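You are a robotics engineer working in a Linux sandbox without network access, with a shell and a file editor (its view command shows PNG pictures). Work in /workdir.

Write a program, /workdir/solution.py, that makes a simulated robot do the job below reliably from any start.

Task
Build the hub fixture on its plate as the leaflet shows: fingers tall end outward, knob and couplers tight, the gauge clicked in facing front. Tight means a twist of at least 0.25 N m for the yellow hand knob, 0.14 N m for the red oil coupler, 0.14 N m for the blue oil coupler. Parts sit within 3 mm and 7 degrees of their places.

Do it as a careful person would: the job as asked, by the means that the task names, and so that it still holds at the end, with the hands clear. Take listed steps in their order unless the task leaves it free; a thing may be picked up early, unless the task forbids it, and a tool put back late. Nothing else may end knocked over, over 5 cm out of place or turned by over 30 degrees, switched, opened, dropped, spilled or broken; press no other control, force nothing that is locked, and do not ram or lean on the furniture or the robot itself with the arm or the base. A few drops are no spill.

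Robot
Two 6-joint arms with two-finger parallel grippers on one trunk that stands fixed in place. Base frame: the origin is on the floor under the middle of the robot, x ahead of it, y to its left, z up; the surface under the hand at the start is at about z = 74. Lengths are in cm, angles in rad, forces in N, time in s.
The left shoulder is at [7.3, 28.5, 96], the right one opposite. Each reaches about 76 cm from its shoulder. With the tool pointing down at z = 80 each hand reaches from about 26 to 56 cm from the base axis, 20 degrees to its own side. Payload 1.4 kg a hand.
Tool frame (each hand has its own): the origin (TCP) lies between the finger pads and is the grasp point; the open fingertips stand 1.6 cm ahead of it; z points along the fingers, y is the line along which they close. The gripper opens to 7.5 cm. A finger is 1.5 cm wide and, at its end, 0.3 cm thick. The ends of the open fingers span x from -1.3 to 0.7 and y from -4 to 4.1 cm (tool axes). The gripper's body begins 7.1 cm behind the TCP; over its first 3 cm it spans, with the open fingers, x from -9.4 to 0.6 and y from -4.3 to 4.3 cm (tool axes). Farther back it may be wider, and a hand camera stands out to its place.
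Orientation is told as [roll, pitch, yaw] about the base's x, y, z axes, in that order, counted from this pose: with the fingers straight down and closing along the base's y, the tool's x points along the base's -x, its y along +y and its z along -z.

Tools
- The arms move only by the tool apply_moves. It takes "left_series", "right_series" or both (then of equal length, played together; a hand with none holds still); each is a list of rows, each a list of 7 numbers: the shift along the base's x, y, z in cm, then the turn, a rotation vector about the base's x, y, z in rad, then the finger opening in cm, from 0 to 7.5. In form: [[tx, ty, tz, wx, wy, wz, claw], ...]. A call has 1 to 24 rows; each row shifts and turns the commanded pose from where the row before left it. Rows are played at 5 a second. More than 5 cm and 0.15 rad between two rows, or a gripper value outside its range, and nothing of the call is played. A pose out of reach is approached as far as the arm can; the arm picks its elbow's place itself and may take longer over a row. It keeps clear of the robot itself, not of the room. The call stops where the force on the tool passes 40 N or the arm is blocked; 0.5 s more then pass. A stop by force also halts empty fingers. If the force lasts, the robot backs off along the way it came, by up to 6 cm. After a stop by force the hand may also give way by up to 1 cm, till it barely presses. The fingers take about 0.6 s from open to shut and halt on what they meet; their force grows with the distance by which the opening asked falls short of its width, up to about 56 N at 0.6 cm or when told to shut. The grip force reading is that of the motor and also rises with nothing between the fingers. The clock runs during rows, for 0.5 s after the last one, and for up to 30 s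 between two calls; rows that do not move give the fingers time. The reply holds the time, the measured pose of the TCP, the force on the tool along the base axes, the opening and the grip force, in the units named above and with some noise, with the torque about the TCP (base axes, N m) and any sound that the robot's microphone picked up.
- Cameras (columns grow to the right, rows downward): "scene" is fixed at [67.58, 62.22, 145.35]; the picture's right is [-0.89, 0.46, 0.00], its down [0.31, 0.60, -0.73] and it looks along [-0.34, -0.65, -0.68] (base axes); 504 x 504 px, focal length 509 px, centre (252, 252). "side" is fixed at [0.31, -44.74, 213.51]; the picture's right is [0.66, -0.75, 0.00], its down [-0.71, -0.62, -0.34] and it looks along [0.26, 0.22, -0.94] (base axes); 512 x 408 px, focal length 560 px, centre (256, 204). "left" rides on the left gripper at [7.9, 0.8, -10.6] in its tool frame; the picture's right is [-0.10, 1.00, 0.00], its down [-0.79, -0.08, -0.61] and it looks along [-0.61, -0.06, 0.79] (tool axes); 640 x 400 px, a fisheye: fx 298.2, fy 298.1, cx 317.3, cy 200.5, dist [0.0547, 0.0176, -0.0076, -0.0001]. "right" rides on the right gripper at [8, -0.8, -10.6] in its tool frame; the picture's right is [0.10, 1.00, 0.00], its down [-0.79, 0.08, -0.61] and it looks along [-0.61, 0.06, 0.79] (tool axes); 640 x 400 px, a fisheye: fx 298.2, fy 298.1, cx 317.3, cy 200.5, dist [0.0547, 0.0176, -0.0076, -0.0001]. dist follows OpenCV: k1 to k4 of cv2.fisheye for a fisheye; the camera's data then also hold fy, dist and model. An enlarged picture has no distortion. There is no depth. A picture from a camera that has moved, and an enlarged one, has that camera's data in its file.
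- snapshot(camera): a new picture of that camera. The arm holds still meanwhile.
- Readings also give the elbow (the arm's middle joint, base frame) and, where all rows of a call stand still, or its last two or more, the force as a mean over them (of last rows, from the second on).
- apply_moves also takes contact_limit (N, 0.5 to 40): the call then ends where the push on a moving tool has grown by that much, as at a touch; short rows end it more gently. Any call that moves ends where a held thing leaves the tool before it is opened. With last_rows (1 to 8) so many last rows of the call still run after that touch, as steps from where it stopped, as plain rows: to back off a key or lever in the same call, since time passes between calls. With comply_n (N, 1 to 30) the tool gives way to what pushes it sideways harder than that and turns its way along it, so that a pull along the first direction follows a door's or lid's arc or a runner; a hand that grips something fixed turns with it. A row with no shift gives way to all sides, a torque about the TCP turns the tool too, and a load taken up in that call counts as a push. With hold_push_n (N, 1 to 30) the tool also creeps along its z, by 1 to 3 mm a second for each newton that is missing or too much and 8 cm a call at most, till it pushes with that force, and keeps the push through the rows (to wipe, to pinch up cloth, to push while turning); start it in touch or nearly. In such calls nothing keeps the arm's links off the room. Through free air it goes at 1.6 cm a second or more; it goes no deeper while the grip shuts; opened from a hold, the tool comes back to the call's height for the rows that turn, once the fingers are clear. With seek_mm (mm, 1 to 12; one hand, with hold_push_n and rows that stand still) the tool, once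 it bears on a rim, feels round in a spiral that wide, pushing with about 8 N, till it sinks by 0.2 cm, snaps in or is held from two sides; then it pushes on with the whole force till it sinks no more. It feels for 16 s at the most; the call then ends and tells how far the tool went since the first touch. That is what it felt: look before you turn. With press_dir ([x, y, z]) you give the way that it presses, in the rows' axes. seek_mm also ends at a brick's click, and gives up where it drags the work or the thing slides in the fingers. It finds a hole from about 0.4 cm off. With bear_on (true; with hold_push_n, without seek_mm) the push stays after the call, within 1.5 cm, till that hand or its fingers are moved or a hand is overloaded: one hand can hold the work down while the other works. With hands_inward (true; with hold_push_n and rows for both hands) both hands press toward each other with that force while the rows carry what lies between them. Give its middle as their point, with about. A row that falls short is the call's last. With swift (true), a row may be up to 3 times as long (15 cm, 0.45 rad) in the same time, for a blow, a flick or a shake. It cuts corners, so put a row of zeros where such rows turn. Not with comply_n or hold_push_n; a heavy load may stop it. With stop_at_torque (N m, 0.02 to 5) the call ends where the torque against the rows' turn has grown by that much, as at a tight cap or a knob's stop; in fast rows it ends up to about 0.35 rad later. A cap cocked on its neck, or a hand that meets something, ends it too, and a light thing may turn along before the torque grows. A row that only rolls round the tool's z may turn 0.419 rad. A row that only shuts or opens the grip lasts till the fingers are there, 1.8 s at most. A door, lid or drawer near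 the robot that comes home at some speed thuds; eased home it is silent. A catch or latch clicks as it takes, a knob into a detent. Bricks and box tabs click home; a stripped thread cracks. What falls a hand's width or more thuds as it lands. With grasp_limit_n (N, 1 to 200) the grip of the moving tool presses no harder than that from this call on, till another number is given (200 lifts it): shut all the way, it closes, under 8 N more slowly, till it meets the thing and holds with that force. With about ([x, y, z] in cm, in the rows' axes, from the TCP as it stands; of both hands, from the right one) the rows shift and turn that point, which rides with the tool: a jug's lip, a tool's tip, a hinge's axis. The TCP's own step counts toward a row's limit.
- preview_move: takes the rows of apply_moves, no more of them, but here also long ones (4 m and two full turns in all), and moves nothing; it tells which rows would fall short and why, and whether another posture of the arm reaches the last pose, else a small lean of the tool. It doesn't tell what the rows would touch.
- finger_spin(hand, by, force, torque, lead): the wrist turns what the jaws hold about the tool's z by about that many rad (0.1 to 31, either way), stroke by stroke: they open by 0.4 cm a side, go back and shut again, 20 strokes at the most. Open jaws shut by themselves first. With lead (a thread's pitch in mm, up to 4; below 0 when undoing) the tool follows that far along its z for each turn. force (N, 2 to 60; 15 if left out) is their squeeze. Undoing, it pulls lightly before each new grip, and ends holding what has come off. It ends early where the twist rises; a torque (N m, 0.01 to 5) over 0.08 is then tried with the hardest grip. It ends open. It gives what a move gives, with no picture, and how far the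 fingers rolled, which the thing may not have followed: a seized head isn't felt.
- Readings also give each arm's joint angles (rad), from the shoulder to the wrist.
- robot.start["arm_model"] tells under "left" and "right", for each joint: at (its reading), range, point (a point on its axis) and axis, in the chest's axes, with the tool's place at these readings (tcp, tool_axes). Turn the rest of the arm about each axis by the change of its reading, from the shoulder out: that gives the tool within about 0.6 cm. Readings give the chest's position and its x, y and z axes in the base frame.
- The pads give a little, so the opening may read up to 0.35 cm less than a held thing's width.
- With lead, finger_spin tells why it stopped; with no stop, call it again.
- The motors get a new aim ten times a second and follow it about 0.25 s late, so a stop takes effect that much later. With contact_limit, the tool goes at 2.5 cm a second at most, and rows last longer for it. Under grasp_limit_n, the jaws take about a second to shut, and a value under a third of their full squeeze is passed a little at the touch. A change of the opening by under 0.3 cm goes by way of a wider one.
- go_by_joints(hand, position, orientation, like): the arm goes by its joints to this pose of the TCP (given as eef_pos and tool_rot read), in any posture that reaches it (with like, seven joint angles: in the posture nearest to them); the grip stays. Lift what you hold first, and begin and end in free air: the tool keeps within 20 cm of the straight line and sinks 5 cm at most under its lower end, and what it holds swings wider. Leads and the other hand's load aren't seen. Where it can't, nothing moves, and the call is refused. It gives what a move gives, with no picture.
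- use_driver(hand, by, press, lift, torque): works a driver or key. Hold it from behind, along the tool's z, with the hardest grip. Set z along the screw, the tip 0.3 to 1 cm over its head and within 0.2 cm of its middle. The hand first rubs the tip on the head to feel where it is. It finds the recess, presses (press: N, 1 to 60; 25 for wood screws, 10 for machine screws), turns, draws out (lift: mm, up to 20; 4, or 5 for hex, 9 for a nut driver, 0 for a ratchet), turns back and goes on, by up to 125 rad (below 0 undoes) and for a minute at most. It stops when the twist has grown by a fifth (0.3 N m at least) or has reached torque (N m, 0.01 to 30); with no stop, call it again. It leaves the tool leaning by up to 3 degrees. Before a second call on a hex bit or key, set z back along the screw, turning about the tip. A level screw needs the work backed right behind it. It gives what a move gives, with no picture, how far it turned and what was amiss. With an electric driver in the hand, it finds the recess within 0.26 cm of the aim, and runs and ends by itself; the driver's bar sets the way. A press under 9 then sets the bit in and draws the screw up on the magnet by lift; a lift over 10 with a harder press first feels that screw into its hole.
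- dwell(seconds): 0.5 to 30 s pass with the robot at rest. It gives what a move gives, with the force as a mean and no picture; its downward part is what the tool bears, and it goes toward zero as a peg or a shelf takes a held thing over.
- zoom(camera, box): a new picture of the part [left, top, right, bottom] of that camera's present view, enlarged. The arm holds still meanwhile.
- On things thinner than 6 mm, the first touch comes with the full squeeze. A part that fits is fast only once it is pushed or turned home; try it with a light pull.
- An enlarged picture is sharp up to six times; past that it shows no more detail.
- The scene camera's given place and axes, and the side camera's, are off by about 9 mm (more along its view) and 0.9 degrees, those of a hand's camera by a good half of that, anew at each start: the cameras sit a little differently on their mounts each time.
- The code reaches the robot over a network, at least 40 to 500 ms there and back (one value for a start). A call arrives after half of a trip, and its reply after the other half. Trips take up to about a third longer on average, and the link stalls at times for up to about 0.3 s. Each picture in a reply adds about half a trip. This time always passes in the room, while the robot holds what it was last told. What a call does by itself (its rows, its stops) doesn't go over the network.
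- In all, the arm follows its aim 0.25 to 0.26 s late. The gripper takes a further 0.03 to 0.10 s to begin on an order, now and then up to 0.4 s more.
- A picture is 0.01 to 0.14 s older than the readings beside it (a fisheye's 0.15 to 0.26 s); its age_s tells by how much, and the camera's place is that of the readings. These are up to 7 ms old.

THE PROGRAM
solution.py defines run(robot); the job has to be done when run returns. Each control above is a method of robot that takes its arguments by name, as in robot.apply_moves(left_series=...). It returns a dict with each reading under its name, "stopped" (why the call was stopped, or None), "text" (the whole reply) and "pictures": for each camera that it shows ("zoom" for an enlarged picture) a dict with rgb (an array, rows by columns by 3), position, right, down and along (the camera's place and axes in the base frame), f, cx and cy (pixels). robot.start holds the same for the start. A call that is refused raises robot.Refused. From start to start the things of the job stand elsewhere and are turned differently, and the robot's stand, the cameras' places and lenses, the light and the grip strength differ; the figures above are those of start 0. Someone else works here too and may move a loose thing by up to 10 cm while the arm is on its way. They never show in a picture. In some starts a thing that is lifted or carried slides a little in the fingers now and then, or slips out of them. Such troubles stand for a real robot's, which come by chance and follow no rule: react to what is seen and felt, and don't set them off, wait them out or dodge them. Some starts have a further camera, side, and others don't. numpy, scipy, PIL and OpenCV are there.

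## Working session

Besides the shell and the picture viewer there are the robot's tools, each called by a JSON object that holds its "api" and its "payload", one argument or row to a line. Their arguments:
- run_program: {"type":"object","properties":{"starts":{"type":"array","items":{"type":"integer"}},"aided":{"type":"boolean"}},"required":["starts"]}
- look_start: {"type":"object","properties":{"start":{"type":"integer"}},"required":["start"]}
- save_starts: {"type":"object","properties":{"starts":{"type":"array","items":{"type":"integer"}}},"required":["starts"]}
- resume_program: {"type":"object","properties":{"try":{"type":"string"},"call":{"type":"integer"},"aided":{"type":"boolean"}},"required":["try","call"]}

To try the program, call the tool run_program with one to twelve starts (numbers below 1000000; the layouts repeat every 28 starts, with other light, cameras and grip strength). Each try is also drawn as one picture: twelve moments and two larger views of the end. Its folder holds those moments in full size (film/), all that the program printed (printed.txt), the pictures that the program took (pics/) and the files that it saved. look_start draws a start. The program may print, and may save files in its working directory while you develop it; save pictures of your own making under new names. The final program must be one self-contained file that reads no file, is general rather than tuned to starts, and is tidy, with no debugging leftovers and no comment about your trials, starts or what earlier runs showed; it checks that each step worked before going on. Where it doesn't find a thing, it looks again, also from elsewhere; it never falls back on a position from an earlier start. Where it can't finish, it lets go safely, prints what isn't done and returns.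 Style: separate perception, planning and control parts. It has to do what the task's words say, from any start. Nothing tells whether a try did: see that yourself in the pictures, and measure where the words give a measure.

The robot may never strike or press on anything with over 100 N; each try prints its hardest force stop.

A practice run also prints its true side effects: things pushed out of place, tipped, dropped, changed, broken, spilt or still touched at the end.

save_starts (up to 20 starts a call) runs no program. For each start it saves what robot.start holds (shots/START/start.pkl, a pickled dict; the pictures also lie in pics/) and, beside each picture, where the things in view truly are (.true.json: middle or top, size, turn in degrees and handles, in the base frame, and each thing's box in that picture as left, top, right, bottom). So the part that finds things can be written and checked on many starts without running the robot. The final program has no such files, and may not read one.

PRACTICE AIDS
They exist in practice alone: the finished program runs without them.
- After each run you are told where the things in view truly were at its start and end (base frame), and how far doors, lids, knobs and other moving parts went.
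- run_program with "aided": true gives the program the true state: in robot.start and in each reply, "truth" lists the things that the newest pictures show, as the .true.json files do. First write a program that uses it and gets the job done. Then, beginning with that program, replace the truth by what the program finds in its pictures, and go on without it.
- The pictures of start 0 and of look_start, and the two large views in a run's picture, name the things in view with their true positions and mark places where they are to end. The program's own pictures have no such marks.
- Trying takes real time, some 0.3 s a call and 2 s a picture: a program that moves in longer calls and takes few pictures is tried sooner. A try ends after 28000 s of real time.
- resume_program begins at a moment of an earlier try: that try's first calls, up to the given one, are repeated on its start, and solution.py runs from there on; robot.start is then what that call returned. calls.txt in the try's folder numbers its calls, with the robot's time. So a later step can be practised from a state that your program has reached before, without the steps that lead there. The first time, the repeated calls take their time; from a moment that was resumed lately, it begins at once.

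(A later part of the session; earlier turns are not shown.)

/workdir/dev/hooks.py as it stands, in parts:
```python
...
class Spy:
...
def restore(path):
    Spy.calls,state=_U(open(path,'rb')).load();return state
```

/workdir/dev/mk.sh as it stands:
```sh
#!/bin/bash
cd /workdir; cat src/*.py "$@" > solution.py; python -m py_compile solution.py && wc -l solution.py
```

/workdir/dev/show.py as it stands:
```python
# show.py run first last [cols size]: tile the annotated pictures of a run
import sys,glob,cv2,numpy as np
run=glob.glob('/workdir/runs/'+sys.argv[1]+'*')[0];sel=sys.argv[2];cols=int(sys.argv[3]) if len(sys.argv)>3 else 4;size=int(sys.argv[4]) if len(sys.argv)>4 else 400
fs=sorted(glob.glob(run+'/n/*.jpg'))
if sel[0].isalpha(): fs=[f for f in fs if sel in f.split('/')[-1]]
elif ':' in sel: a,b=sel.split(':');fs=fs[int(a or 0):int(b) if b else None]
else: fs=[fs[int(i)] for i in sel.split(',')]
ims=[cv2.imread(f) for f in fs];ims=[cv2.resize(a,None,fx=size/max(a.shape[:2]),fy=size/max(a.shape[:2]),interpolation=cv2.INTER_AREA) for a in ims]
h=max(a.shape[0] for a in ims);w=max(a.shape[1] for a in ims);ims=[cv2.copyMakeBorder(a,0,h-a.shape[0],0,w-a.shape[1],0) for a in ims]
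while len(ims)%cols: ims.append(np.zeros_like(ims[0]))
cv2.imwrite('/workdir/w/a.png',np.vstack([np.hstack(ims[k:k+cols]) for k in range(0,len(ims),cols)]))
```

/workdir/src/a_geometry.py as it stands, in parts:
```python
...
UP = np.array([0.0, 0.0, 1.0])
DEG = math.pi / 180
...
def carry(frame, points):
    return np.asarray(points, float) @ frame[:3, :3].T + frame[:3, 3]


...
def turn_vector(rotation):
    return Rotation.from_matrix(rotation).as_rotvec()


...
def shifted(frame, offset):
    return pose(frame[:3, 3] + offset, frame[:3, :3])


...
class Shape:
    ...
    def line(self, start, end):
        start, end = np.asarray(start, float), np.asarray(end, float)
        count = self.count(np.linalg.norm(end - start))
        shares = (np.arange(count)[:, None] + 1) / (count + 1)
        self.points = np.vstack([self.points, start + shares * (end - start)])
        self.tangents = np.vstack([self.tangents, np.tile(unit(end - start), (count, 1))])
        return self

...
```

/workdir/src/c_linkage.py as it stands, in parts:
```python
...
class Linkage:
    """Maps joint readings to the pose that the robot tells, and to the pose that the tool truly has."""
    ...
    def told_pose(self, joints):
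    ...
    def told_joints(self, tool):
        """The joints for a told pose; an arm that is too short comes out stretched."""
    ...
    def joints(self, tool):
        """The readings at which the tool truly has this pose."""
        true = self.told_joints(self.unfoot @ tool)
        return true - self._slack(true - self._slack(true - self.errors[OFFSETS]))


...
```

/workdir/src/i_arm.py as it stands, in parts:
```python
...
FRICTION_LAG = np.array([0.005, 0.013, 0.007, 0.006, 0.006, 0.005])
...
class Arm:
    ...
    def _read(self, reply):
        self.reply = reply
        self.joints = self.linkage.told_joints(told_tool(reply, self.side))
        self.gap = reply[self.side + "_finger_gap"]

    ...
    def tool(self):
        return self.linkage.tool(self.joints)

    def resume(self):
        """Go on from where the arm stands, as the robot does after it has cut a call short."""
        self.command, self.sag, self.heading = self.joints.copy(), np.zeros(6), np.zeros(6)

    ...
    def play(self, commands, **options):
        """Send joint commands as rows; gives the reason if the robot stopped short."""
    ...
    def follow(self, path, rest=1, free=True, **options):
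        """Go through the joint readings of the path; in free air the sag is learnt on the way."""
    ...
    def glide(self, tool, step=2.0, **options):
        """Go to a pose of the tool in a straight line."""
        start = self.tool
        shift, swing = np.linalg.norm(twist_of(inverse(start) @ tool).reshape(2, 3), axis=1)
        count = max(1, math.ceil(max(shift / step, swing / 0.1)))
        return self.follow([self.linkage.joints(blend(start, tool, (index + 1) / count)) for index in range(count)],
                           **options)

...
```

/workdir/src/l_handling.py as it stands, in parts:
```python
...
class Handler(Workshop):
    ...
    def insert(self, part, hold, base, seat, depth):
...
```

```bash
cd /workdir; cat runs/017_start0/log.txt; python dev/show.py 017_start0 0: 5 320
```

```text
[91] []
[91] plan 0.46 right 3.00 -1.00
[93] refind dowel 0.9340488 [0.563 0.107 0.012 0.002 0.002 0.   ]
[94]   settle [ 0.159 -0.139  0.012] [ 0.147 -0.17  -0.218]
[95]   settle [-0.151 -0.118 -0.076] [-0.178  0.419  0.293]
[96]   settle [ 0.151  0.149 -0.122] [ 0.245 -0.221  0.009]
[97]   settle [ 0.143 -0.058  0.069] [-0.038 -0.134 -0.105]
[98]   settle [-0.125 -0.1   -0.248] [-0.497  0.309  0.063]
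[99] gripped dowel 1.06 27.50
[101] held 0.76 51 [ 0.038  0.002 -0.015] [-0.145  0.179 -0.002] 1.06
[103]   settle [-0.191  0.014 -0.076] [ 0.051  0.364 -0.075]
[104] held 0.84 51 [ 0.019 -0.005 -0.031] [-0.02  -0.235 -0.   ] 1.06
[104] base 0.90 143 [-0.063  0.173 -0.058 -0.002  0.001  0.004]
[104] offset [-0.221 -0.13   2.705  0.004  0.    -0.005]
[105]   settle [-0.092  0.048 -0.053] [ 0.03   0.125 -0.142]
[106]   settle [ 0.22   0.135 -0.023] [ 0.169 -0.352 -0.022]
[107]   settle [-0.133 -0.001 -0.049] [-0.008  0.292 -0.029]
[108] held 0.82 51 [ 0.041 -0.004 -0.079] [-0.026 -0.05  -0.   ] 1.06
[108] base 0.00 0 [0. 0. 0. 0. 0. 0.]
[108] offset [-0.173  0.214  1.478  0.     0.006  0.004]
[109]   settle [-0.025 -0.019  0.056] [-0.11   0.036  0.099]
[109] before [-0.03  -0.015  1.456 -0.002  0.001  0.002]
[110]   press t: 160.8 left_eef_pos: [25.09, 37.22, 108.7] left_tool_rot: [-0.002, -0.295, 0.359] left_ft_force: [0.0, -0.5, -1.0] left_mean force: [0.61, -0.09, 0.36] left_wrist_torque: [-0.01, 0.02, 0.03] left_finger_gap: 7.51 left_finger_force: 0.0 left_joint angles: [-0
[110] after [ 0.726  0.283  0.996 -0.001 -0.04   0.001]
[111] held 0.92 38 [-0.029 -0.002 -0.024] [-0.002 -0.854 -0.   ] 1.06
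[111] seen [ 0.754  0.282  1.021 -0.001 -0.055  0.001]
[114] base 0.92 12 [ 0.029  0.013  0.019 -0.001 -0.     0.002]
[114] seated 0.27 [-0.     0.01  -0.237 -0.015 -0.001  0.   ]
[114] checkpoint  cpu 4.39
[114] plan 0.51 right 3.00 -1.00
[117] refind dowel 0.00 [0. 0. 0. 0. 0. 0.]
```

View /workdir/w/a.png

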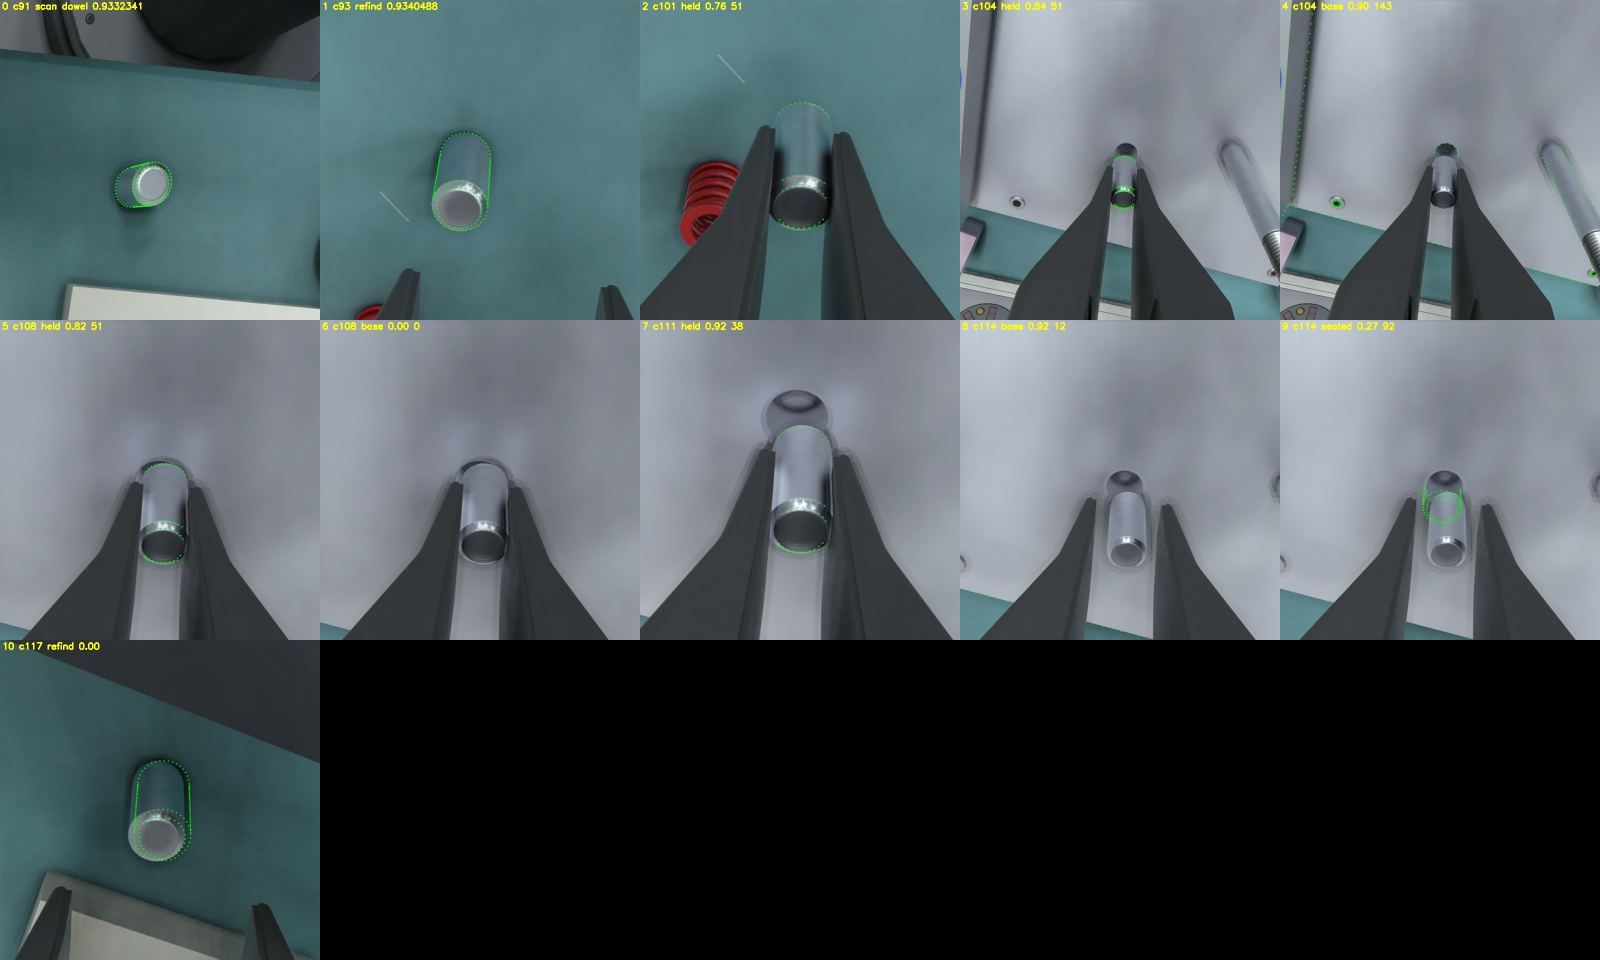

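```bash
cd /workdir; tail -12 runs/017_start0/calls.txt | cut -c1-400; ls runs/017_start0; cat > dev/e9.py <<'EOF'
def tail(r):
    t=r['text'];return ' | '.join(l for l in t.split('\n') if not l.startswith(('left_','right_','chest','t:')))
def run(robot):
    Spy.robot=robot;S=Spy();Spy.calls=109
    def show(tag,r): print(tag,r['t'],r['right_eef_pos'],r['right_tool_rot'],r['right_ft_force'],r['right_wrist_torque'],r['stopped'],tail(r))
    show('start',robot.start)
    for i in range(6):
        show('down',S.apply_moves(right_series=[[0,0,-0.15,0,0,0,0]]*2+[[0]*7]*2))
    r=S.zoom(camera='right',box=[260,110,400,250])
    for i in range(3):
        show('up',S.apply_moves(right_series=[[0,0,0.3,0,0,0,0]]*2+[[0]*7]*2))
    show('press',S.apply_moves(right_series=[[0]*7]*4,hold_push_n=5))
    r=S.zoom(camera='right',box=[260,110,400,250])
    show('seek',S.apply_moves(right_series=[[0]*7]*4,hold_push_n=8,seek_mm=3))
    r=S.zoom(camera='right',box=[260,110,400,250])
EOF
dev/mk.sh dev/hooks.py dev/e9.py
```

```text
106 139.8 s apply_moves
107 140.8 s apply_moves
108 140.9 s zoom
109 142.0 s apply_moves
110 160.8 s apply_moves
111 160.9 s zoom
112 162.2 s apply_moves
113 164.2 s apply_moves
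114 164.2 s zoom
115 170.1 s apply_moves
116 171.1 s apply_moves
117 171.2 s zoom
calls.txt
film
film.png
log.txt
n
pics
printed.txt
solution.py
state_114.pkl
1692 solution.py
```

{"api": "resume_program", "payload": {
  "try": "017_start0",
  "call": 109
}}

```text
start 0: the program ran to its end; ended at 174 s after 14 calls; force stops 0; side effects: fix dowel0 is still touched; picture: runs/018_start0/film.png
truly, at the start (base frame, cm): steel dowel middle [28.8, 6.6, 75.4], turned -17.0 degrees; brass stop pin middle [45.6, -33.4, 75.8], turned -6.0 degrees; steel dowel middle [22.0, -18.0, 75.4], turned -93.0 degrees; brass stop pin middle [30.8, -23.5, 75.8], turned 180.0 degrees; grey fixture body middle [48.6, 5.1, 75.6], turned -166.0 degrees; rest finger middle [34.0, -31.8, 75.7], turned 1.0 degrees; rest finger middle [33.2, -36.9, 75.7], turned -18.0 degrees; rest finger middle [39.8, -36.3, 75.7], turned 3.0 degrees; rest finger middle [40.5, -43.6, 75.7], turned -32.0 degrees; rest finger middle [55.4, -23.9, 75.7], turned -10.0 degrees; rest finger middle [50.1, -37.9, 75.7], turned -26.0 degrees; rest finger middle [58.2, -37.8, 75.7], turned 16.0 degrees; rest finger middle [49.3, -47.5, 75.7], turned -27.0 degrees; red spring middle [33.0, 10.3, 75.1], turned 8.0 degrees; slotted collet middle [50.1, 30.3, 75.7], turned 132.0 degrees; black spreader cone middle [23.1, -9.5, 75.2], turned -97.0 degrees
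truly, at the end (base frame, cm): steel dowel middle [45.0, -16.0, 77.4], turned -63.0 degrees; brass stop pin middle [45.6, -33.4, 75.8], turned -6.0 degrees; steel dowel middle [22.0, -18.0, 75.4], turned -93.0 degrees; brass stop pin middle [30.8, -23.5, 75.8], turned 180.0 degrees; grey fixture body middle [48.6, 5.1, 75.6], turned -166.0 degrees; rest finger middle [34.0, -31.8, 75.7], turned 1.0 degrees; rest finger middle [33.2, -36.9, 75.7], turned -18.0 degrees; rest finger middle [39.8, -36.3, 75.7], turned 3.0 degrees; rest finger middle [55.4, -23.9, 75.7], turned -10.0 degrees; rest finger middle [50.1, -37.9, 75.7], turned -26.0 degrees; rest finger middle [58.2, -37.8, 75.7], turned 16.0 degrees; red spring middle [33.0, 10.3, 75.1], turned 8.0 degrees; slotted collet middle [50.1, 30.3, 75.7], turned 132.0 degrees; black spreader cone middle [23.1, -9.5, 75.2], turned -97.0 degrees; yellow hand knob middle [39.3, 22.8, 74.9], turned -98.0 degrees; red oil coupler middle [27.5, -30.3, 77.3], turned -90.0 degrees
start 141.9 [44.43, -15.71, 79.27] [0.03, -0.05, 0.277] [0.9, -0.1, -0.3] [0.01, 0.03, -0.04] None right joints allow a turn about the tool's z of: [2.094, -2.094]
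down 143.3 [44.54, -15.64, 79.24] [0.032, -0.056, 0.277] [1.5, 0.7, -0.6] [0.0, 0.03, -0.01] None right joints allow a turn about the tool's z of: [2.094, -2.094]
down 144.7 [44.7, -15.62, 79.14] [0.031, -0.063, 0.277] [0.2, -0.5, 0.4] [-0.03, 0.01, -0.03] None right joints allow a turn about the tool's z of: [2.094, -2.094]
down 146.1 [44.74, -15.6, 79.07] [0.031, -0.066, 0.277] [0.9, 1.2, 0.1] [0.04, 0.04, -0.01] None right joints allow a turn about the tool's z of: [2.094, -2.094]
down 147.4 [44.85, -15.57, 79.02] [0.031, -0.072, 0.278] [0.3, 0.0, 0.5] [-0.02, 0.03, -0.01] None right joints allow a turn about the tool's z of: [2.094, -2.094]
down 148.8 [44.86, -15.57, 78.92] [0.031, -0.072, 0.278] [-0.6, -0.3, 3.3] [-0.01, 0.0, -0.03] None right joints allow a turn about the tool's z of: [2.094, -2.094]
down 150.2 [44.86, -15.55, 78.9] [0.031, -0.072, 0.278] [0.3, 0.2, 3.3] [-0.06, 0.0, -0.03] None right joints allow a turn about the tool's z of: [2.094, -2.094]
up 152.0 [44.85, -15.56, 78.95] [0.031, -0.072, 0.278] [0.2, 0.1, 1.6] [0.0, 0.02, 0.03] None right joints allow a turn about the tool's z of: [2.094, -2.094]
up 153.4 [44.78, -15.61, 79.01] [0.031, -0.068, 0.277] [-0.1, 0.1, 0.0] [0.01, 0.01, -0.01] None right joints allow a turn about the tool's z of: [2.094, -2.094]
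up 154.8 [44.49, -15.68, 79.1] [0.031, -0.056, 0.278] [1.1, 0.5, 0.2] [0.01, -0.02, -0.02] None right joints allow a turn about the tool's z of: [2.094, -2.094]
press 156.2 [44.81, -15.57, 78.95] [0.031, -0.07, 0.277] [-1.0, 0.7, 0.9] [0.02, -0.01, 0.0] None right joints allow a turn about the tool's z of: [2.094, -2.094]
seek 173.9 [44.86, -15.58, 78.79] [0.03, -0.071, 0.28] [-1.1, 0.0, 9.8] [0.0, 0.04, 0.02] None right joints allow a turn about the tool's z of: [2.094, -2.094] | the right tool went since the first touch: [0.04, 0.01, 0.0]
```

```bash
cd /workdir; cat > dev/e9.py <<'EOF'
def run(robot):
    Spy.robot=robot;w=restore('/workdir/runs/017_start0/state_114.pkl');Spy.calls=109;a=w.arms[0];a._read(robot.start);a.resume();a.opening=0
    a.glide(shifted(a.tool,5*UP));a.glide(a.tool);c0=a.command.copy();D={}
    ramp=np.r_[np.arange(0,0.03,0.002),np.arange(0.03,-0.03,-0.002),np.arange(-0.03,0.0301,0.002)]
    sg=np.array([1,1,-1,1,1,1.])
    for name in ('plain','back'):
        L=[];last=0
        for x in ramp:
            c=c0+x*sg;d=np.sign(x-last);last=x
            a.play(([c-d*sg*FRICTION_LAG*1.3] if name=='back' else [])+[c,c]);L.append((c.copy(),a.joints.copy(),a.reply['t']))
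        D[name]=L
    L=[];rng=np.random.default_rng(0)
    for i in range(25):
        c=c0+rng.uniform(-0.006,0.006,6)
        cs=[]
        for k,s in enumerate((1.5,1.35,1.2,1.1,1.0,0.9,0.8,0.6)): cs+=[c+(-1)**k*s*sg*FRICTION_LAG]*2
        a.play(cs+[c]);L.append((c.copy(),a.joints.copy(),a.reply['t']))
    D['degauss']=L
    pickle.dump((D,c0,sg),open('d.pkl','wb'))
EOF
dev/mk.sh dev/hooks.py dev/e9.py
```

```text
1696 solution.py
```

{"api": "resume_program", "payload": {
  "try": "017_start0",
  "call": 109
}}

```text
start 0: the program ran to its end; ended at 410 s after 179 calls; force stops 0; side effects: fix dowel0 is still touched; picture: runs/019_start0/film.png
truly, at the start (base frame, cm): steel dowel middle [28.8, 6.6, 75.4], turned -17.0 degrees; brass stop pin middle [45.6, -33.4, 75.8], turned -6.0 degrees; steel dowel middle [22.0, -18.0, 75.4], turned -93.0 degrees; brass stop pin middle [30.8, -23.5, 75.8], turned 180.0 degrees; grey fixture body middle [48.6, 5.1, 75.6], turned -166.0 degrees; rest finger middle [34.0, -31.8, 75.7], turned 1.0 degrees; rest finger middle [33.2, -36.9, 75.7], turned -18.0 degrees; rest finger middle [39.8, -36.3, 75.7], turned 3.0 degrees; rest finger middle [40.5, -43.6, 75.7], turned -32.0 degrees; rest finger middle [55.4, -23.9, 75.7], turned -10.0 degrees; rest finger middle [50.1, -37.9, 75.7], turned -26.0 degrees; rest finger middle [58.2, -37.8, 75.7], turned 16.0 degrees; rest finger middle [49.3, -47.5, 75.7], turned -27.0 degrees; red spring middle [33.0, 10.3, 75.1], turned 8.0 degrees; slotted collet middle [50.1, 30.3, 75.7], turned 132.0 degrees; black spreader cone middle [23.1, -9.5, 75.2], turned -97.0 degrees
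truly, at the end (base frame, cm): steel dowel middle [44.9, -16.3, 83.5], turned -63.0 degrees; brass stop pin middle [45.6, -33.4, 75.8], turned -6.0 degrees; steel dowel middle [22.0, -18.0, 75.4], turned -93.0 degrees; brass stop pin middle [30.8, -23.5, 75.8], turned 180.0 degrees; grey fixture body middle [48.6, 5.1, 75.6], turned -166.0 degrees; rest finger middle [34.0, -31.8, 75.7], turned 1.0 degrees; rest finger middle [33.2, -36.9, 75.7], turned -18.0 degrees; rest finger middle [39.8, -36.3, 75.7], turned 3.0 degrees; rest finger middle [40.5, -43.6, 75.7], turned -32.0 degrees; rest finger middle [55.4, -23.9, 75.7], turned -10.0 degrees; rest finger middle [50.1, -37.9, 75.7], turned -26.0 degrees; rest finger middle [58.2, -37.8, 75.7], turned 16.0 degrees; rest finger middle [49.3, -47.5, 75.7], turned -27.0 degrees; red spring middle [33.0, 10.3, 75.1], turned 8.0 degrees; slotted collet middle [50.1, 30.3, 75.7], turned 132.0 degrees; black spreader cone middle [23.1, -9.5, 75.2], turned -97.0 degrees
```

```bash
cd /workdir; cat > w/plot.py <<'EOF'
import numpy as np,cv2
def plot(series,w=520,h=330,title='',lim=None):
    im=np.full((h,w,3),255,np.uint8);X=np.concatenate([s[0] for s in series]);Y=np.concatenate([s[1] for s in series])
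    x0,x1,y0,y1=lim or (X.min(),X.max(),Y.min(),Y.max());f=lambda x,y:(int(40+(x-x0)/(x1-x0+1e-12)*(w-50)),int(h-20-(y-y0)/(y1-y0+1e-12)*(h-40)))
    for v in np.linspace(y0,y1,5): cv2.line(im,f(x0,v),f(x1,v),(220,220,220));cv2.putText(im,f'{v:.3g}',(0,f(x0,v)[1]),0,0.35,(0,0,0))
    for v in np.linspace(x0,x1,5): cv2.line(im,f(v,y0),f(v,y1),(220,220,220));cv2.putText(im,f'{v:.3g}',(f(v,y0)[0]-12,h-5),0,0.35,(0,0,0))
    for k,s in enumerate(series):
        c=[(255,0,0),(0,0,255),(0,150,0),(200,0,200),(0,160,200),(0,0,0)][k%6];P=[f(x,y) for x,y in zip(s[0],s[1])]
        for i,p in enumerate(P):
            cv2.circle(im,p,2,c,-1)
            if i and (len(s)<3 or s[2]): cv2.line(im,P[i-1],p,c,1,cv2.LINE_AA)
    cv2.putText(im,title,(45,14),0,0.5,(0,0,0));return im
EOF
python - <<'EOF'
import pickle,sys;sys.path.insert(0,'w');from plot import *
D,c0,sg=pickle.load(open('runs/019_start0/d.pkl','rb'));ims=[]
for j in range(6):
    ims.append(plot([(np.array([l[0][j]-c0[j] for l in L])*1e3,np.array([l[1][j]-c0[j] for l in L])*1e3,n!='degauss') for n,L in D.items()],title=f'j{j+1}'))
cv2.imwrite('w/a.png',np.vstack([np.hstack(ims[:3]),np.hstack(ims[3:])]))
print(np.std([l[1]-l[0] for l in D['degauss']],axis=0)*1e3)
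EOF
```

```text
[1.77444356 2.17819097 3.26733766 3.58537187 1.61150158 1.98802183]
```

View /workdir/w/a.png

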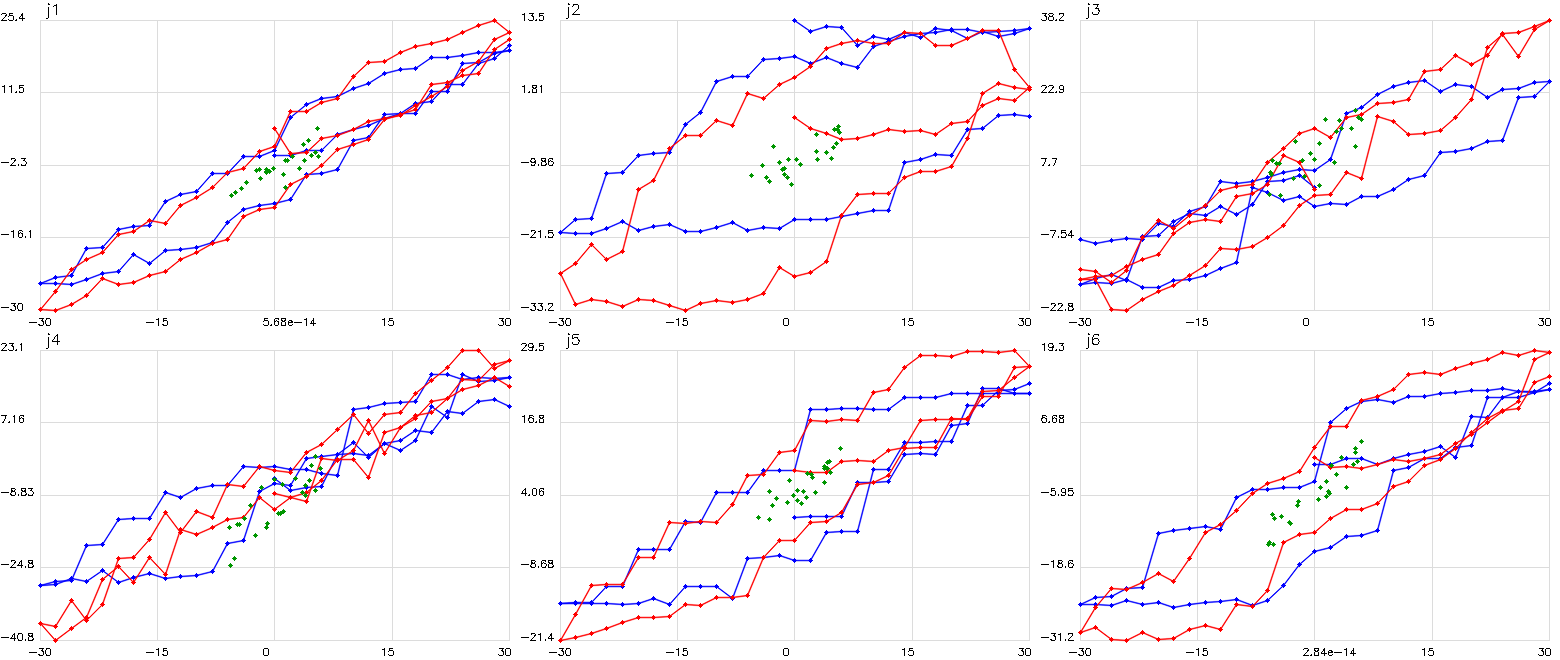

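```bash
cd /workdir; python - <<'EOF'
exec(open('dev/lib.py').read())
D,c0,sg=pickle.load(open('runs/019_start0/d.pkl','rb'));L=Linkage('right',np.eye(4))
E=np.array([L.told_pose(l[1])[:3,3]-L.told_pose(l[0])[:3,3] for l in D['degauss']]);print(E.mean(0),E.std(0));print((E-E.mean(0)).round(2).T)
EOF
cat > dev/e9.py <<'EOF'
def run(robot):
    Spy.robot=robot;w=restore('/workdir/runs/017_start0/state_114.pkl');Spy.calls=109;a=w.arms[0];a._read(robot.start);a.resume();a.opening=0
    a.glide(shifted(a.tool,(1.5,0,1)));a.glide(shifted(a.tool,(0,0,-1.3)));c0=a.command.copy();T=a.linkage.told_pose(c0);L=[];rng=np.random.default_rng(0)
    for i in range(40):
        z=-min(2.5,i*0.5)*rng.uniform(0.6,1)
        c=a.linkage.told_joints(shifted(T,(0,0,z)))+rng.uniform(-1,1,6)*(0.012,0.008,0.008,0.03,0.03,0.05)*(i>5)
        a.play([c]*6);L.append((c.copy(),a.joints.copy(),{k:v for k,v in a.reply.items() if k.startswith('right')}))
    pickle.dump(L,open('d.pkl','wb'));print(L[-1][2])
EOF
dev/mk.sh dev/hooks.py dev/e9.py
```

```text
[ 0.126 -0.206  0.111] [0.098 0.075 0.124]
[[-0.1   0.11 -0.11 -0.05 -0.01  0.05  0.01  0.02 -0.1  -0.04 -0.17  0.01  0.1  -0.24  0.19  0.1   0.03  0.13 -0.03  0.09  0.    0.06 -0.02  0.06 -0.1 ]
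 [-0.04  0.03 -0.    0.06 -0.22  0.07  0.08 -0.06  0.    0.03 -0.04  0.04  0.11  0.04  0.11 -0.07  0.04  0.06  0.06 -0.1  -0.01 -0.04 -0.05 -0.1   0.01]
 [-0.22  0.22 -0.17  0.03 -0.03  0.14  0.26  0.02  0.07 -0.16 -0.09  0.1   0.04  0.06  0.19  0.07  0.02  0.05 -0.2  -0.11 -0.1  -0.06 -0.07 -0.05  0.02]]
1685 solution.py
```

{"api": "resume_program", "payload": {
  "try": "017_start0",
  "call": 109
}}

```text
start 0: the program ran to its end; ended at 216 s after 42 calls; force stops 0; side effects: fix dowel0 is still touched; picture: runs/020_start0/film.png
truly, at the start (base frame, cm): steel dowel middle [28.8, 6.6, 75.4], turned -17.0 degrees; brass stop pin middle [45.6, -33.4, 75.8], turned -6.0 degrees; steel dowel middle [22.0, -18.0, 75.4], turned -93.0 degrees; brass stop pin middle [30.8, -23.5, 75.8], turned 180.0 degrees; grey fixture body middle [48.6, 5.1, 75.6], turned -166.0 degrees; rest finger middle [34.0, -31.8, 75.7], turned 1.0 degrees; rest finger middle [33.2, -36.9, 75.7], turned -18.0 degrees; rest finger middle [39.8, -36.3, 75.7], turned 3.0 degrees; rest finger middle [40.5, -43.6, 75.7], turned -32.0 degrees; rest finger middle [55.4, -23.9, 75.7], turned -10.0 degrees; rest finger middle [50.1, -37.9, 75.7], turned -26.0 degrees; rest finger middle [58.2, -37.8, 75.7], turned 16.0 degrees; rest finger middle [49.3, -47.5, 75.7], turned -27.0 degrees; red spring middle [33.0, 10.3, 75.1], turned 8.0 degrees; slotted collet middle [50.1, 30.3, 75.7], turned 132.0 degrees; black spreader cone middle [23.1, -9.5, 75.2], turned -97.0 degrees
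truly, at the end (base frame, cm): steel dowel middle [46.6, -16.4, 77.4], turned -65.0 degrees; brass stop pin middle [45.6, -33.4, 75.8], turned -6.0 degrees; steel dowel middle [22.0, -18.0, 75.4], turned -93.0 degrees; brass stop pin middle [30.8, -23.5, 75.8], turned 180.0 degrees; grey fixture body middle [48.6, 5.1, 75.6], turned -166.0 degrees; rest finger middle [34.0, -31.8, 75.7], turned 1.0 degrees; rest finger middle [33.2, -36.9, 75.7], turned -18.0 degrees; rest finger middle [39.8, -36.3, 75.7], turned 3.0 degrees; rest finger middle [40.5, -43.6, 75.7], turned -32.0 degrees; rest finger middle [55.4, -23.9, 75.7], turned -10.0 degrees; rest finger middle [50.1, -37.9, 75.7], turned -26.0 degrees; rest finger middle [58.2, -37.8, 75.7], turned 16.0 degrees; rest finger middle [49.3, -47.5, 75.7], turned -27.0 degrees; red spring middle [33.0, 10.3, 75.1], turned 8.0 degrees; slotted collet middle [50.1, 30.3, 75.7], turned 132.0 degrees; black spreader cone middle [23.1, -9.5, 75.2], turned -97.0 degrees
{'right_eef_pos': [46.4, -15.77, 78.79], 'right_tool_rot': [0.018, -0.075, 0.244], 'right_ft_force': [2.2, -0.9, 9.1], 'right_mean force': [1.77, 0.41, 9.89], 'right_wrist_torque': [-0.01, 0.11, 0.05], 'right_finger_gap': 1.08, 'right_finger_force': 27.6, 'right_joint angles': [0.326, 0.869, 0.0, 1.346, 0.85, 1.56, 0.082], 'right_elbow': [27.05, -23.05, 113.12], "right joints allow a turn about the tool's z of": [1.92, -2.094]}
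```

```bash
cd /workdir; cat > w/t1.py <<'EOF'
exec(open('dev/lib.py').read());sys.path.insert(0,'w');from plot import plot
D=pickle.load(open('runs/020_start0/d.pkl','rb'));L=Linkage('right',np.eye(4));X=[];Y=[]
for c,q,r in D:
    T=L.told_pose(q);J=np.array([np.r_[(L.told_pose(q+d)-T)[:3,3]/100,turn_vector(L.told_pose(q+d)[:3,:3]@T[:3,:3].T)] for d in 1e-5*np.eye(6)])/1e-5
    W=np.r_[r['right_mean force'],r['right_wrist_torque']];X.append(c-q);Y.append(-J@W)
X=np.array(X);Y=np.array(Y);ims=[]
for j in range(6):
    p=np.polyfit(X[:,j],Y[:,j],1);ims.append(plot([(X[:,j],Y[:,j],False)],title=f'j{j+1} kp {p[0]:.1f} off {p[1]:.2f} res {np.std(Y[:,j]-np.polyval(p,X[:,j])):.3f}',h=260))
cv2.imwrite('w/a.png',np.vstack([np.hstack(ims[:3]),np.hstack(ims[3:])]))
print(np.array([r['right_eef_pos']+r['right_mean force'] for c,q,r in D])[::3])
EOF
python w/t1.py
```

```text
[[ 46.39 -15.77  79.59  -0.2    0.31   0.39]
 [ 46.38 -15.8   78.92  -0.1    0.48   3.56]
 [ 46.42 -15.88  78.82   1.71   1.65   9.53]
 [ 46.38 -15.89  78.84  -2.43  -0.09   6.16]
 [ 46.36 -15.69  78.83   1.64   0.68   9.39]
 [ 46.39 -15.98  78.81  -0.11   1.04   7.1 ]
 [ 46.38 -16.01  78.82  -2.46  -0.76   6.75]
 [ 46.36 -15.9   78.8   -2.79  -0.96   7.73]
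 [ 46.38 -15.83  78.82  -0.18  -0.72   8.73]
 [ 46.48 -16.07  78.84  -0.68   0.94   8.57]
 [ 46.43 -15.96  78.88  -1.24  -0.23   6.38]
 [ 46.41 -15.84  78.85  -3.4   -1.46   5.13]
 [ 46.3  -15.66  78.8   -1.    -1.25   7.62]
 [ 46.4  -15.77  78.79   1.77   0.41   9.89]]
```

View /workdir/w/a.png

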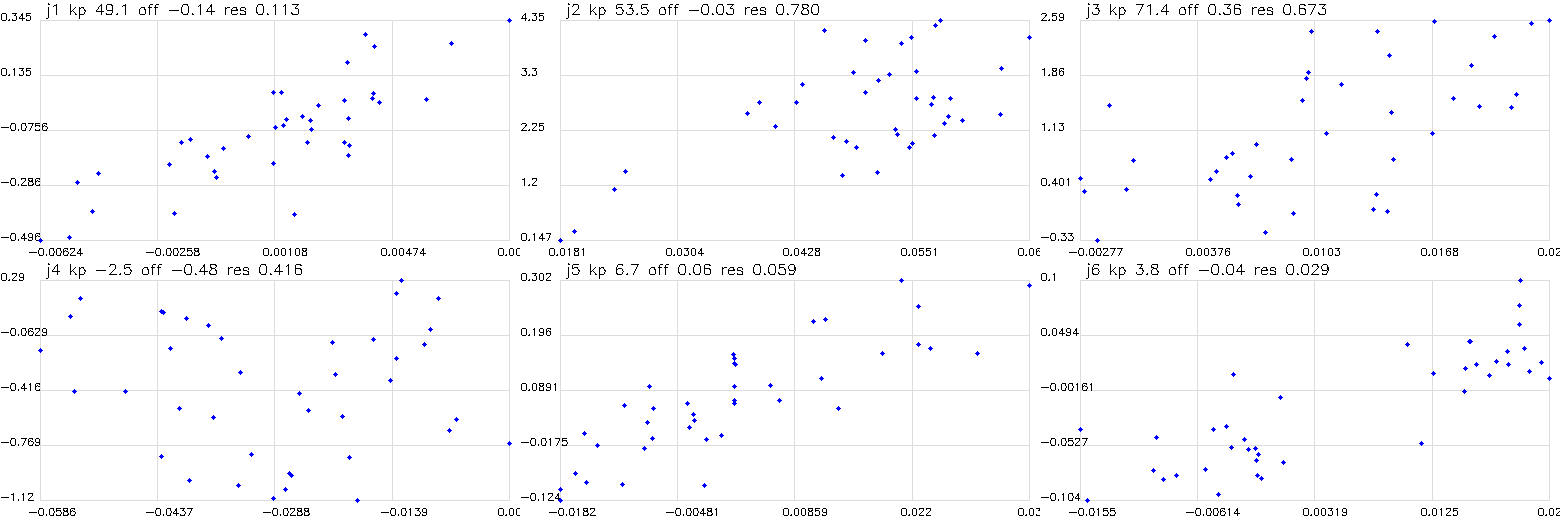

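```bash
cd /workdir; cat >> w/t1.py <<'EOF'
A=np.c_[X[:,1:4],np.ones(len(X))]
for j in (1,2,3):
    p=np.linalg.lstsq(A,Y[:,j],rcond=None)[0];print(j+1,p,np.std(Y[:,j]-A@p))
for (c,q,r),x,y in list(zip(D,X,Y))[:22]: print((c-D[0][0])[1:4]*1e3,(q-D[0][1])[1:4]*1e3,y[1:4],r['right_mean force'],r['right_wrist_torque'][1],r['right_eef_pos'][::2])
EOF
python w/t1.py | tail -25
```

```text
2 [ 61.729  71.638 -17.159  -1.683] 0.44540913877528127
3 [30.394 79.482 -8.618 -1.48 ] 0.5478004084162991
4 [-4.64  38.445  2.509 -0.51 ] 0.3011604455208767
[0. 0. 0.] [0. 0. 0.] [ 0.147  0.054 -0.029] [-0.2, 0.31, 0.39] 0.0 [46.39, 79.59]
[  7.663   4.886 -12.55 ] [  6.155   5.66  -11.823] [ 0.306  0.071 -0.123] [-0.37, 0.25, 0.94] 0.03 [46.38, 79.19]
[ 15.524   9.428 -24.952] [  9.795  10.028 -19.801] [ 1.122  0.277 -0.353] [-1.31, 0.24, 3.2] -0.01 [46.38, 78.93]
[ 17.003  10.233 -27.236] [ 10.083   9.92  -19.987] [ 1.45   0.739 -0.094] [-0.1, 0.48, 3.56] 0.01 [46.38, 78.92]
[ 31.163  17.192 -48.355] [ 11.491  10.297 -21.765] [ 2.566  1.428 -0.088] [0.47, 0.85, 6.22] 0.09 [46.39, 78.85]
[ 32.319  17.704 -50.022] [ 11.369  10.526 -21.866] [ 2.784  1.6   -0.   ] [0.63, 0.71, 6.54] 0.03 [46.39, 78.85]
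[ 35.941  26.216 -74.017] [  8.193  17.196 -29.55 ] [4.153 2.594 0.171] [1.71, 1.65, 9.53] 0.1 [46.42, 78.82]
[ 38.058  27.793 -90.483] [  2.208  27.671 -40.913] [ 3.91   2.119 -0.163] [0.71, 0.18, 9.54] 0.1 [46.36, 78.82]
[ 30.641  11.672 -59.517] [  1.018  27.807 -39.6  ] [ 1.383 -0.33  -1.113] [-3.87, -1.07, 5.11] 0.01 [46.35, 78.87]
[ 40.162  15.056 -30.747] [  4.726  22.683 -33.156] [ 2.155  0.517 -0.679] [-2.43, -0.09, 6.16] -0.04 [46.38, 78.84]
[ 37.383  27.514 -58.583] [  5.301  22.399 -34.512] [ 2.973  1.446 -0.304] [0.02, -0.14, 7.56] 0.09 [46.32, 78.82]
[ 44.722  27.063 -68.455] [  4.808  24.449 -37.439] [4.353 2.571 0.043] [1.6, 0.29, 10.22] 0.08 [46.32, 78.79]
[ 37.657  25.466 -75.936] [  0.845  29.725 -41.819] [4.017 2.437 0.086] [1.64, 0.68, 9.39] 0.11 [46.36, 78.83]
[ 50.653  30.446 -40.149] [  1.368  31.028 -41.202] [4.01  2.445 0.173] [1.34, 0.95, 9.14] -0.04 [46.35, 78.8]
[ 43.01   17.905 -47.404] [  2.252  27.434 -37.09 ] [ 2.508  0.58  -0.848] [-2.63, -0.57, 7.32] 0.04 [46.32, 78.83]
[ 43.521  12.189 -42.245] [  2.565  27.651 -37.857] [ 2.843  1.455 -0.211] [-0.11, 1.04, 7.1] 0.09 [46.39, 78.81]
[ 44.182  21.13  -35.234] [  2.001  30.089 -38.47 ] [ 2.439  0.762 -0.607] [-1.9, -0.25, 6.74] -0.04 [46.34, 78.8]
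[ 26.671  23.107 -39.702] [  1.889  27.51  -36.044] [2.784 1.896 0.29 ] [1.78, 0.85, 6.09] 0.03 [46.36, 78.86]
[ 37.288  18.787 -60.301] [  2.143  28.617 -37.619] [ 2.268  0.472 -0.832] [-2.46, -0.76, 6.75] 0.05 [46.38, 78.82]
[ 35.64   24.799 -49.152] [  2.249  27.369 -36.672] [ 3.189  1.736 -0.112] [0.25, 1.12, 7.73] 0.08 [46.41, 78.84]
[ 42.457  13.975 -62.141] [  2.185  28.523 -37.758] [ 2.378  0.348 -1.029] [-3.15, -0.77, 7.35] 0.08 [46.35, 78.81]
[ 47.314  13.856 -71.83 ] [  1.163  30.966 -41.199] [ 2.551  0.493 -0.998] [-2.79, -0.96, 7.73] 0.07 [46.36, 78.8]
```

```bash
cd /workdir; cat > dev/e9.py <<'EOF'
def run(robot):
    Spy.robot=robot;w=restore('/workdir/runs/017_start0/state_114.pkl');Spy.calls=109;a=w.arms[0];a._read(robot.start);a.resume();a.opening=0
    a.glide(shifted(a.tool,(1.7,0,1)));a.glide(shifted(a.tool,(0,0,-1.2)));T0=a.tool;rng=np.random.default_rng(0);K=a.linkage
    side=np.array([1,0,0,0,1,1.])
    for name,off,high,n,both in (('A',0.02,1.2,4,0),('B',0.02,1.2,8,0),('C',0,1.2,4,0),('D',0.02,1.2,4,1),('E',0.012,0.8,3,0),('F',0.03,2.0,5,1)):
        E=[]
        for i in range(12):
            T=shifted(T0,np.r_[rng.uniform(-.15,.15,2),0]);top=K.joints(shifted(T,high*UP))
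            path=[K.joints(shifted(a.tool,0.7*UP)),top-off*side]+([] if both else [top-off*side/2,top])
            path+=[K.joints(shifted(T,z*UP))-both*off*side*max(0,1-(k+1)/2) for k,z in enumerate(np.linspace(high,-0.45,n+1)[1:])]
            a.follow(path,free=False);E.append(np.r_[carry(a.tool,(0,0,3.2))-carry(T,(0,0,3.2)),turn_vector(a.tool[:3,:3]@T[:3,:3].T)/DEG,a.reply['right_ft_force'][2]])
        E=np.array(E);print(name,E.mean(0).round(2),E.std(0).round(3))
EOF
dev/mk.sh dev/hooks.py dev/e9.py
```

```text
1689 solution.py
```

{"api": "resume_program", "payload": {
  "try": "017_start0",
  "call": 109
}}

```text
start 0: the program ran to its end; ended at 316 s after 74 calls; force stops 0; side effects: fix dowel0 is still touched; picture: runs/021_start0/film.png
truly, at the start (base frame, cm): steel dowel middle [28.8, 6.6, 75.4], turned -17.0 degrees; brass stop pin middle [45.6, -33.4, 75.8], turned -6.0 degrees; steel dowel middle [22.0, -18.0, 75.4], turned -93.0 degrees; brass stop pin middle [30.8, -23.5, 75.8], turned 180.0 degrees; grey fixture body middle [48.6, 5.1, 75.6], turned -166.0 degrees; rest finger middle [34.0, -31.8, 75.7], turned 1.0 degrees; rest finger middle [33.2, -36.9, 75.7], turned -18.0 degrees; rest finger middle [39.8, -36.3, 75.7], turned 3.0 degrees; rest finger middle [40.5, -43.6, 75.7], turned -32.0 degrees; rest finger middle [55.4, -23.9, 75.7], turned -10.0 degrees; rest finger middle [50.1, -37.9, 75.7], turned -26.0 degrees; rest finger middle [58.2, -37.8, 75.7], turned 16.0 degrees; rest finger middle [49.3, -47.5, 75.7], turned -27.0 degrees; red spring middle [33.0, 10.3, 75.1], turned 8.0 degrees; slotted collet middle [50.1, 30.3, 75.7], turned 132.0 degrees; black spreader cone middle [23.1, -9.5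, 75.2], turned -97.0 degrees
truly, at the end (base frame, cm): steel dowel middle [46.9, -16.4, 77.4], turned -63.0 degrees; brass stop pin middle [45.6, -33.4, 75.8], turned -6.0 degrees; steel dowel middle [22.0, -18.0, 75.4], turned -93.0 degrees; brass stop pin middle [30.8, -23.5, 75.8], turned 180.0 degrees; grey fixture body middle [48.6, 5.1, 75.6], turned -166.0 degrees; rest finger middle [34.0, -31.8, 75.7], turned 1.0 degrees; rest finger middle [33.2, -36.9, 75.7], turned -18.0 degrees; rest finger middle [39.8, -36.3, 75.7], turned 3.0 degrees; rest finger middle [40.5, -43.6, 75.7], turned -32.0 degrees; rest finger middle [55.4, -23.9, 75.7], turned -10.0 degrees; rest finger middle [50.1, -37.9, 75.7], turned -26.0 degrees; rest finger middle [58.2, -37.8, 75.7], turned 16.0 degrees; rest finger middle [49.3, -47.5, 75.7], turned -27.0 degrees; red spring middle [33.0, 10.3, 75.1], turned 8.0 degrees; slotted collet middle [50.1, 30.3, 75.7], turned 132.0 degrees; black spreader cone middle [23.1, -9.5, 75.2], turned -97.0 degrees
A [ 0.02 -0.06 -0.41 -0.16 -0.18  0.27  0.79] [0.098 0.047 0.084 0.136 0.15  0.098 0.528]
B [-0.06 -0.05 -0.53 -0.26 -0.09  0.32  0.79] [0.089 0.032 0.124 0.109 0.192 0.089 0.48 ]
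C [-0.15  0.01 -0.69 -0.14  0.16  0.19  0.85] [0.083 0.086 0.037 0.082 0.176 0.1   0.931]
D [-0.02 -0.07 -0.68 -0.27  0.29  0.3   1.83] [0.054 0.088 0.052 0.159 0.214 0.113 1.354]
E [ 0.08  0.02 -0.69 -0.32  0.26  0.4   0.92] [0.043 0.049 0.039 0.118 0.133 0.104 0.653]
F [ 0.07  0.01 -0.74 -0.33  0.33  0.26  2.72] [0.09  0.054 0.012 0.096 0.152 0.155 1.013]
```

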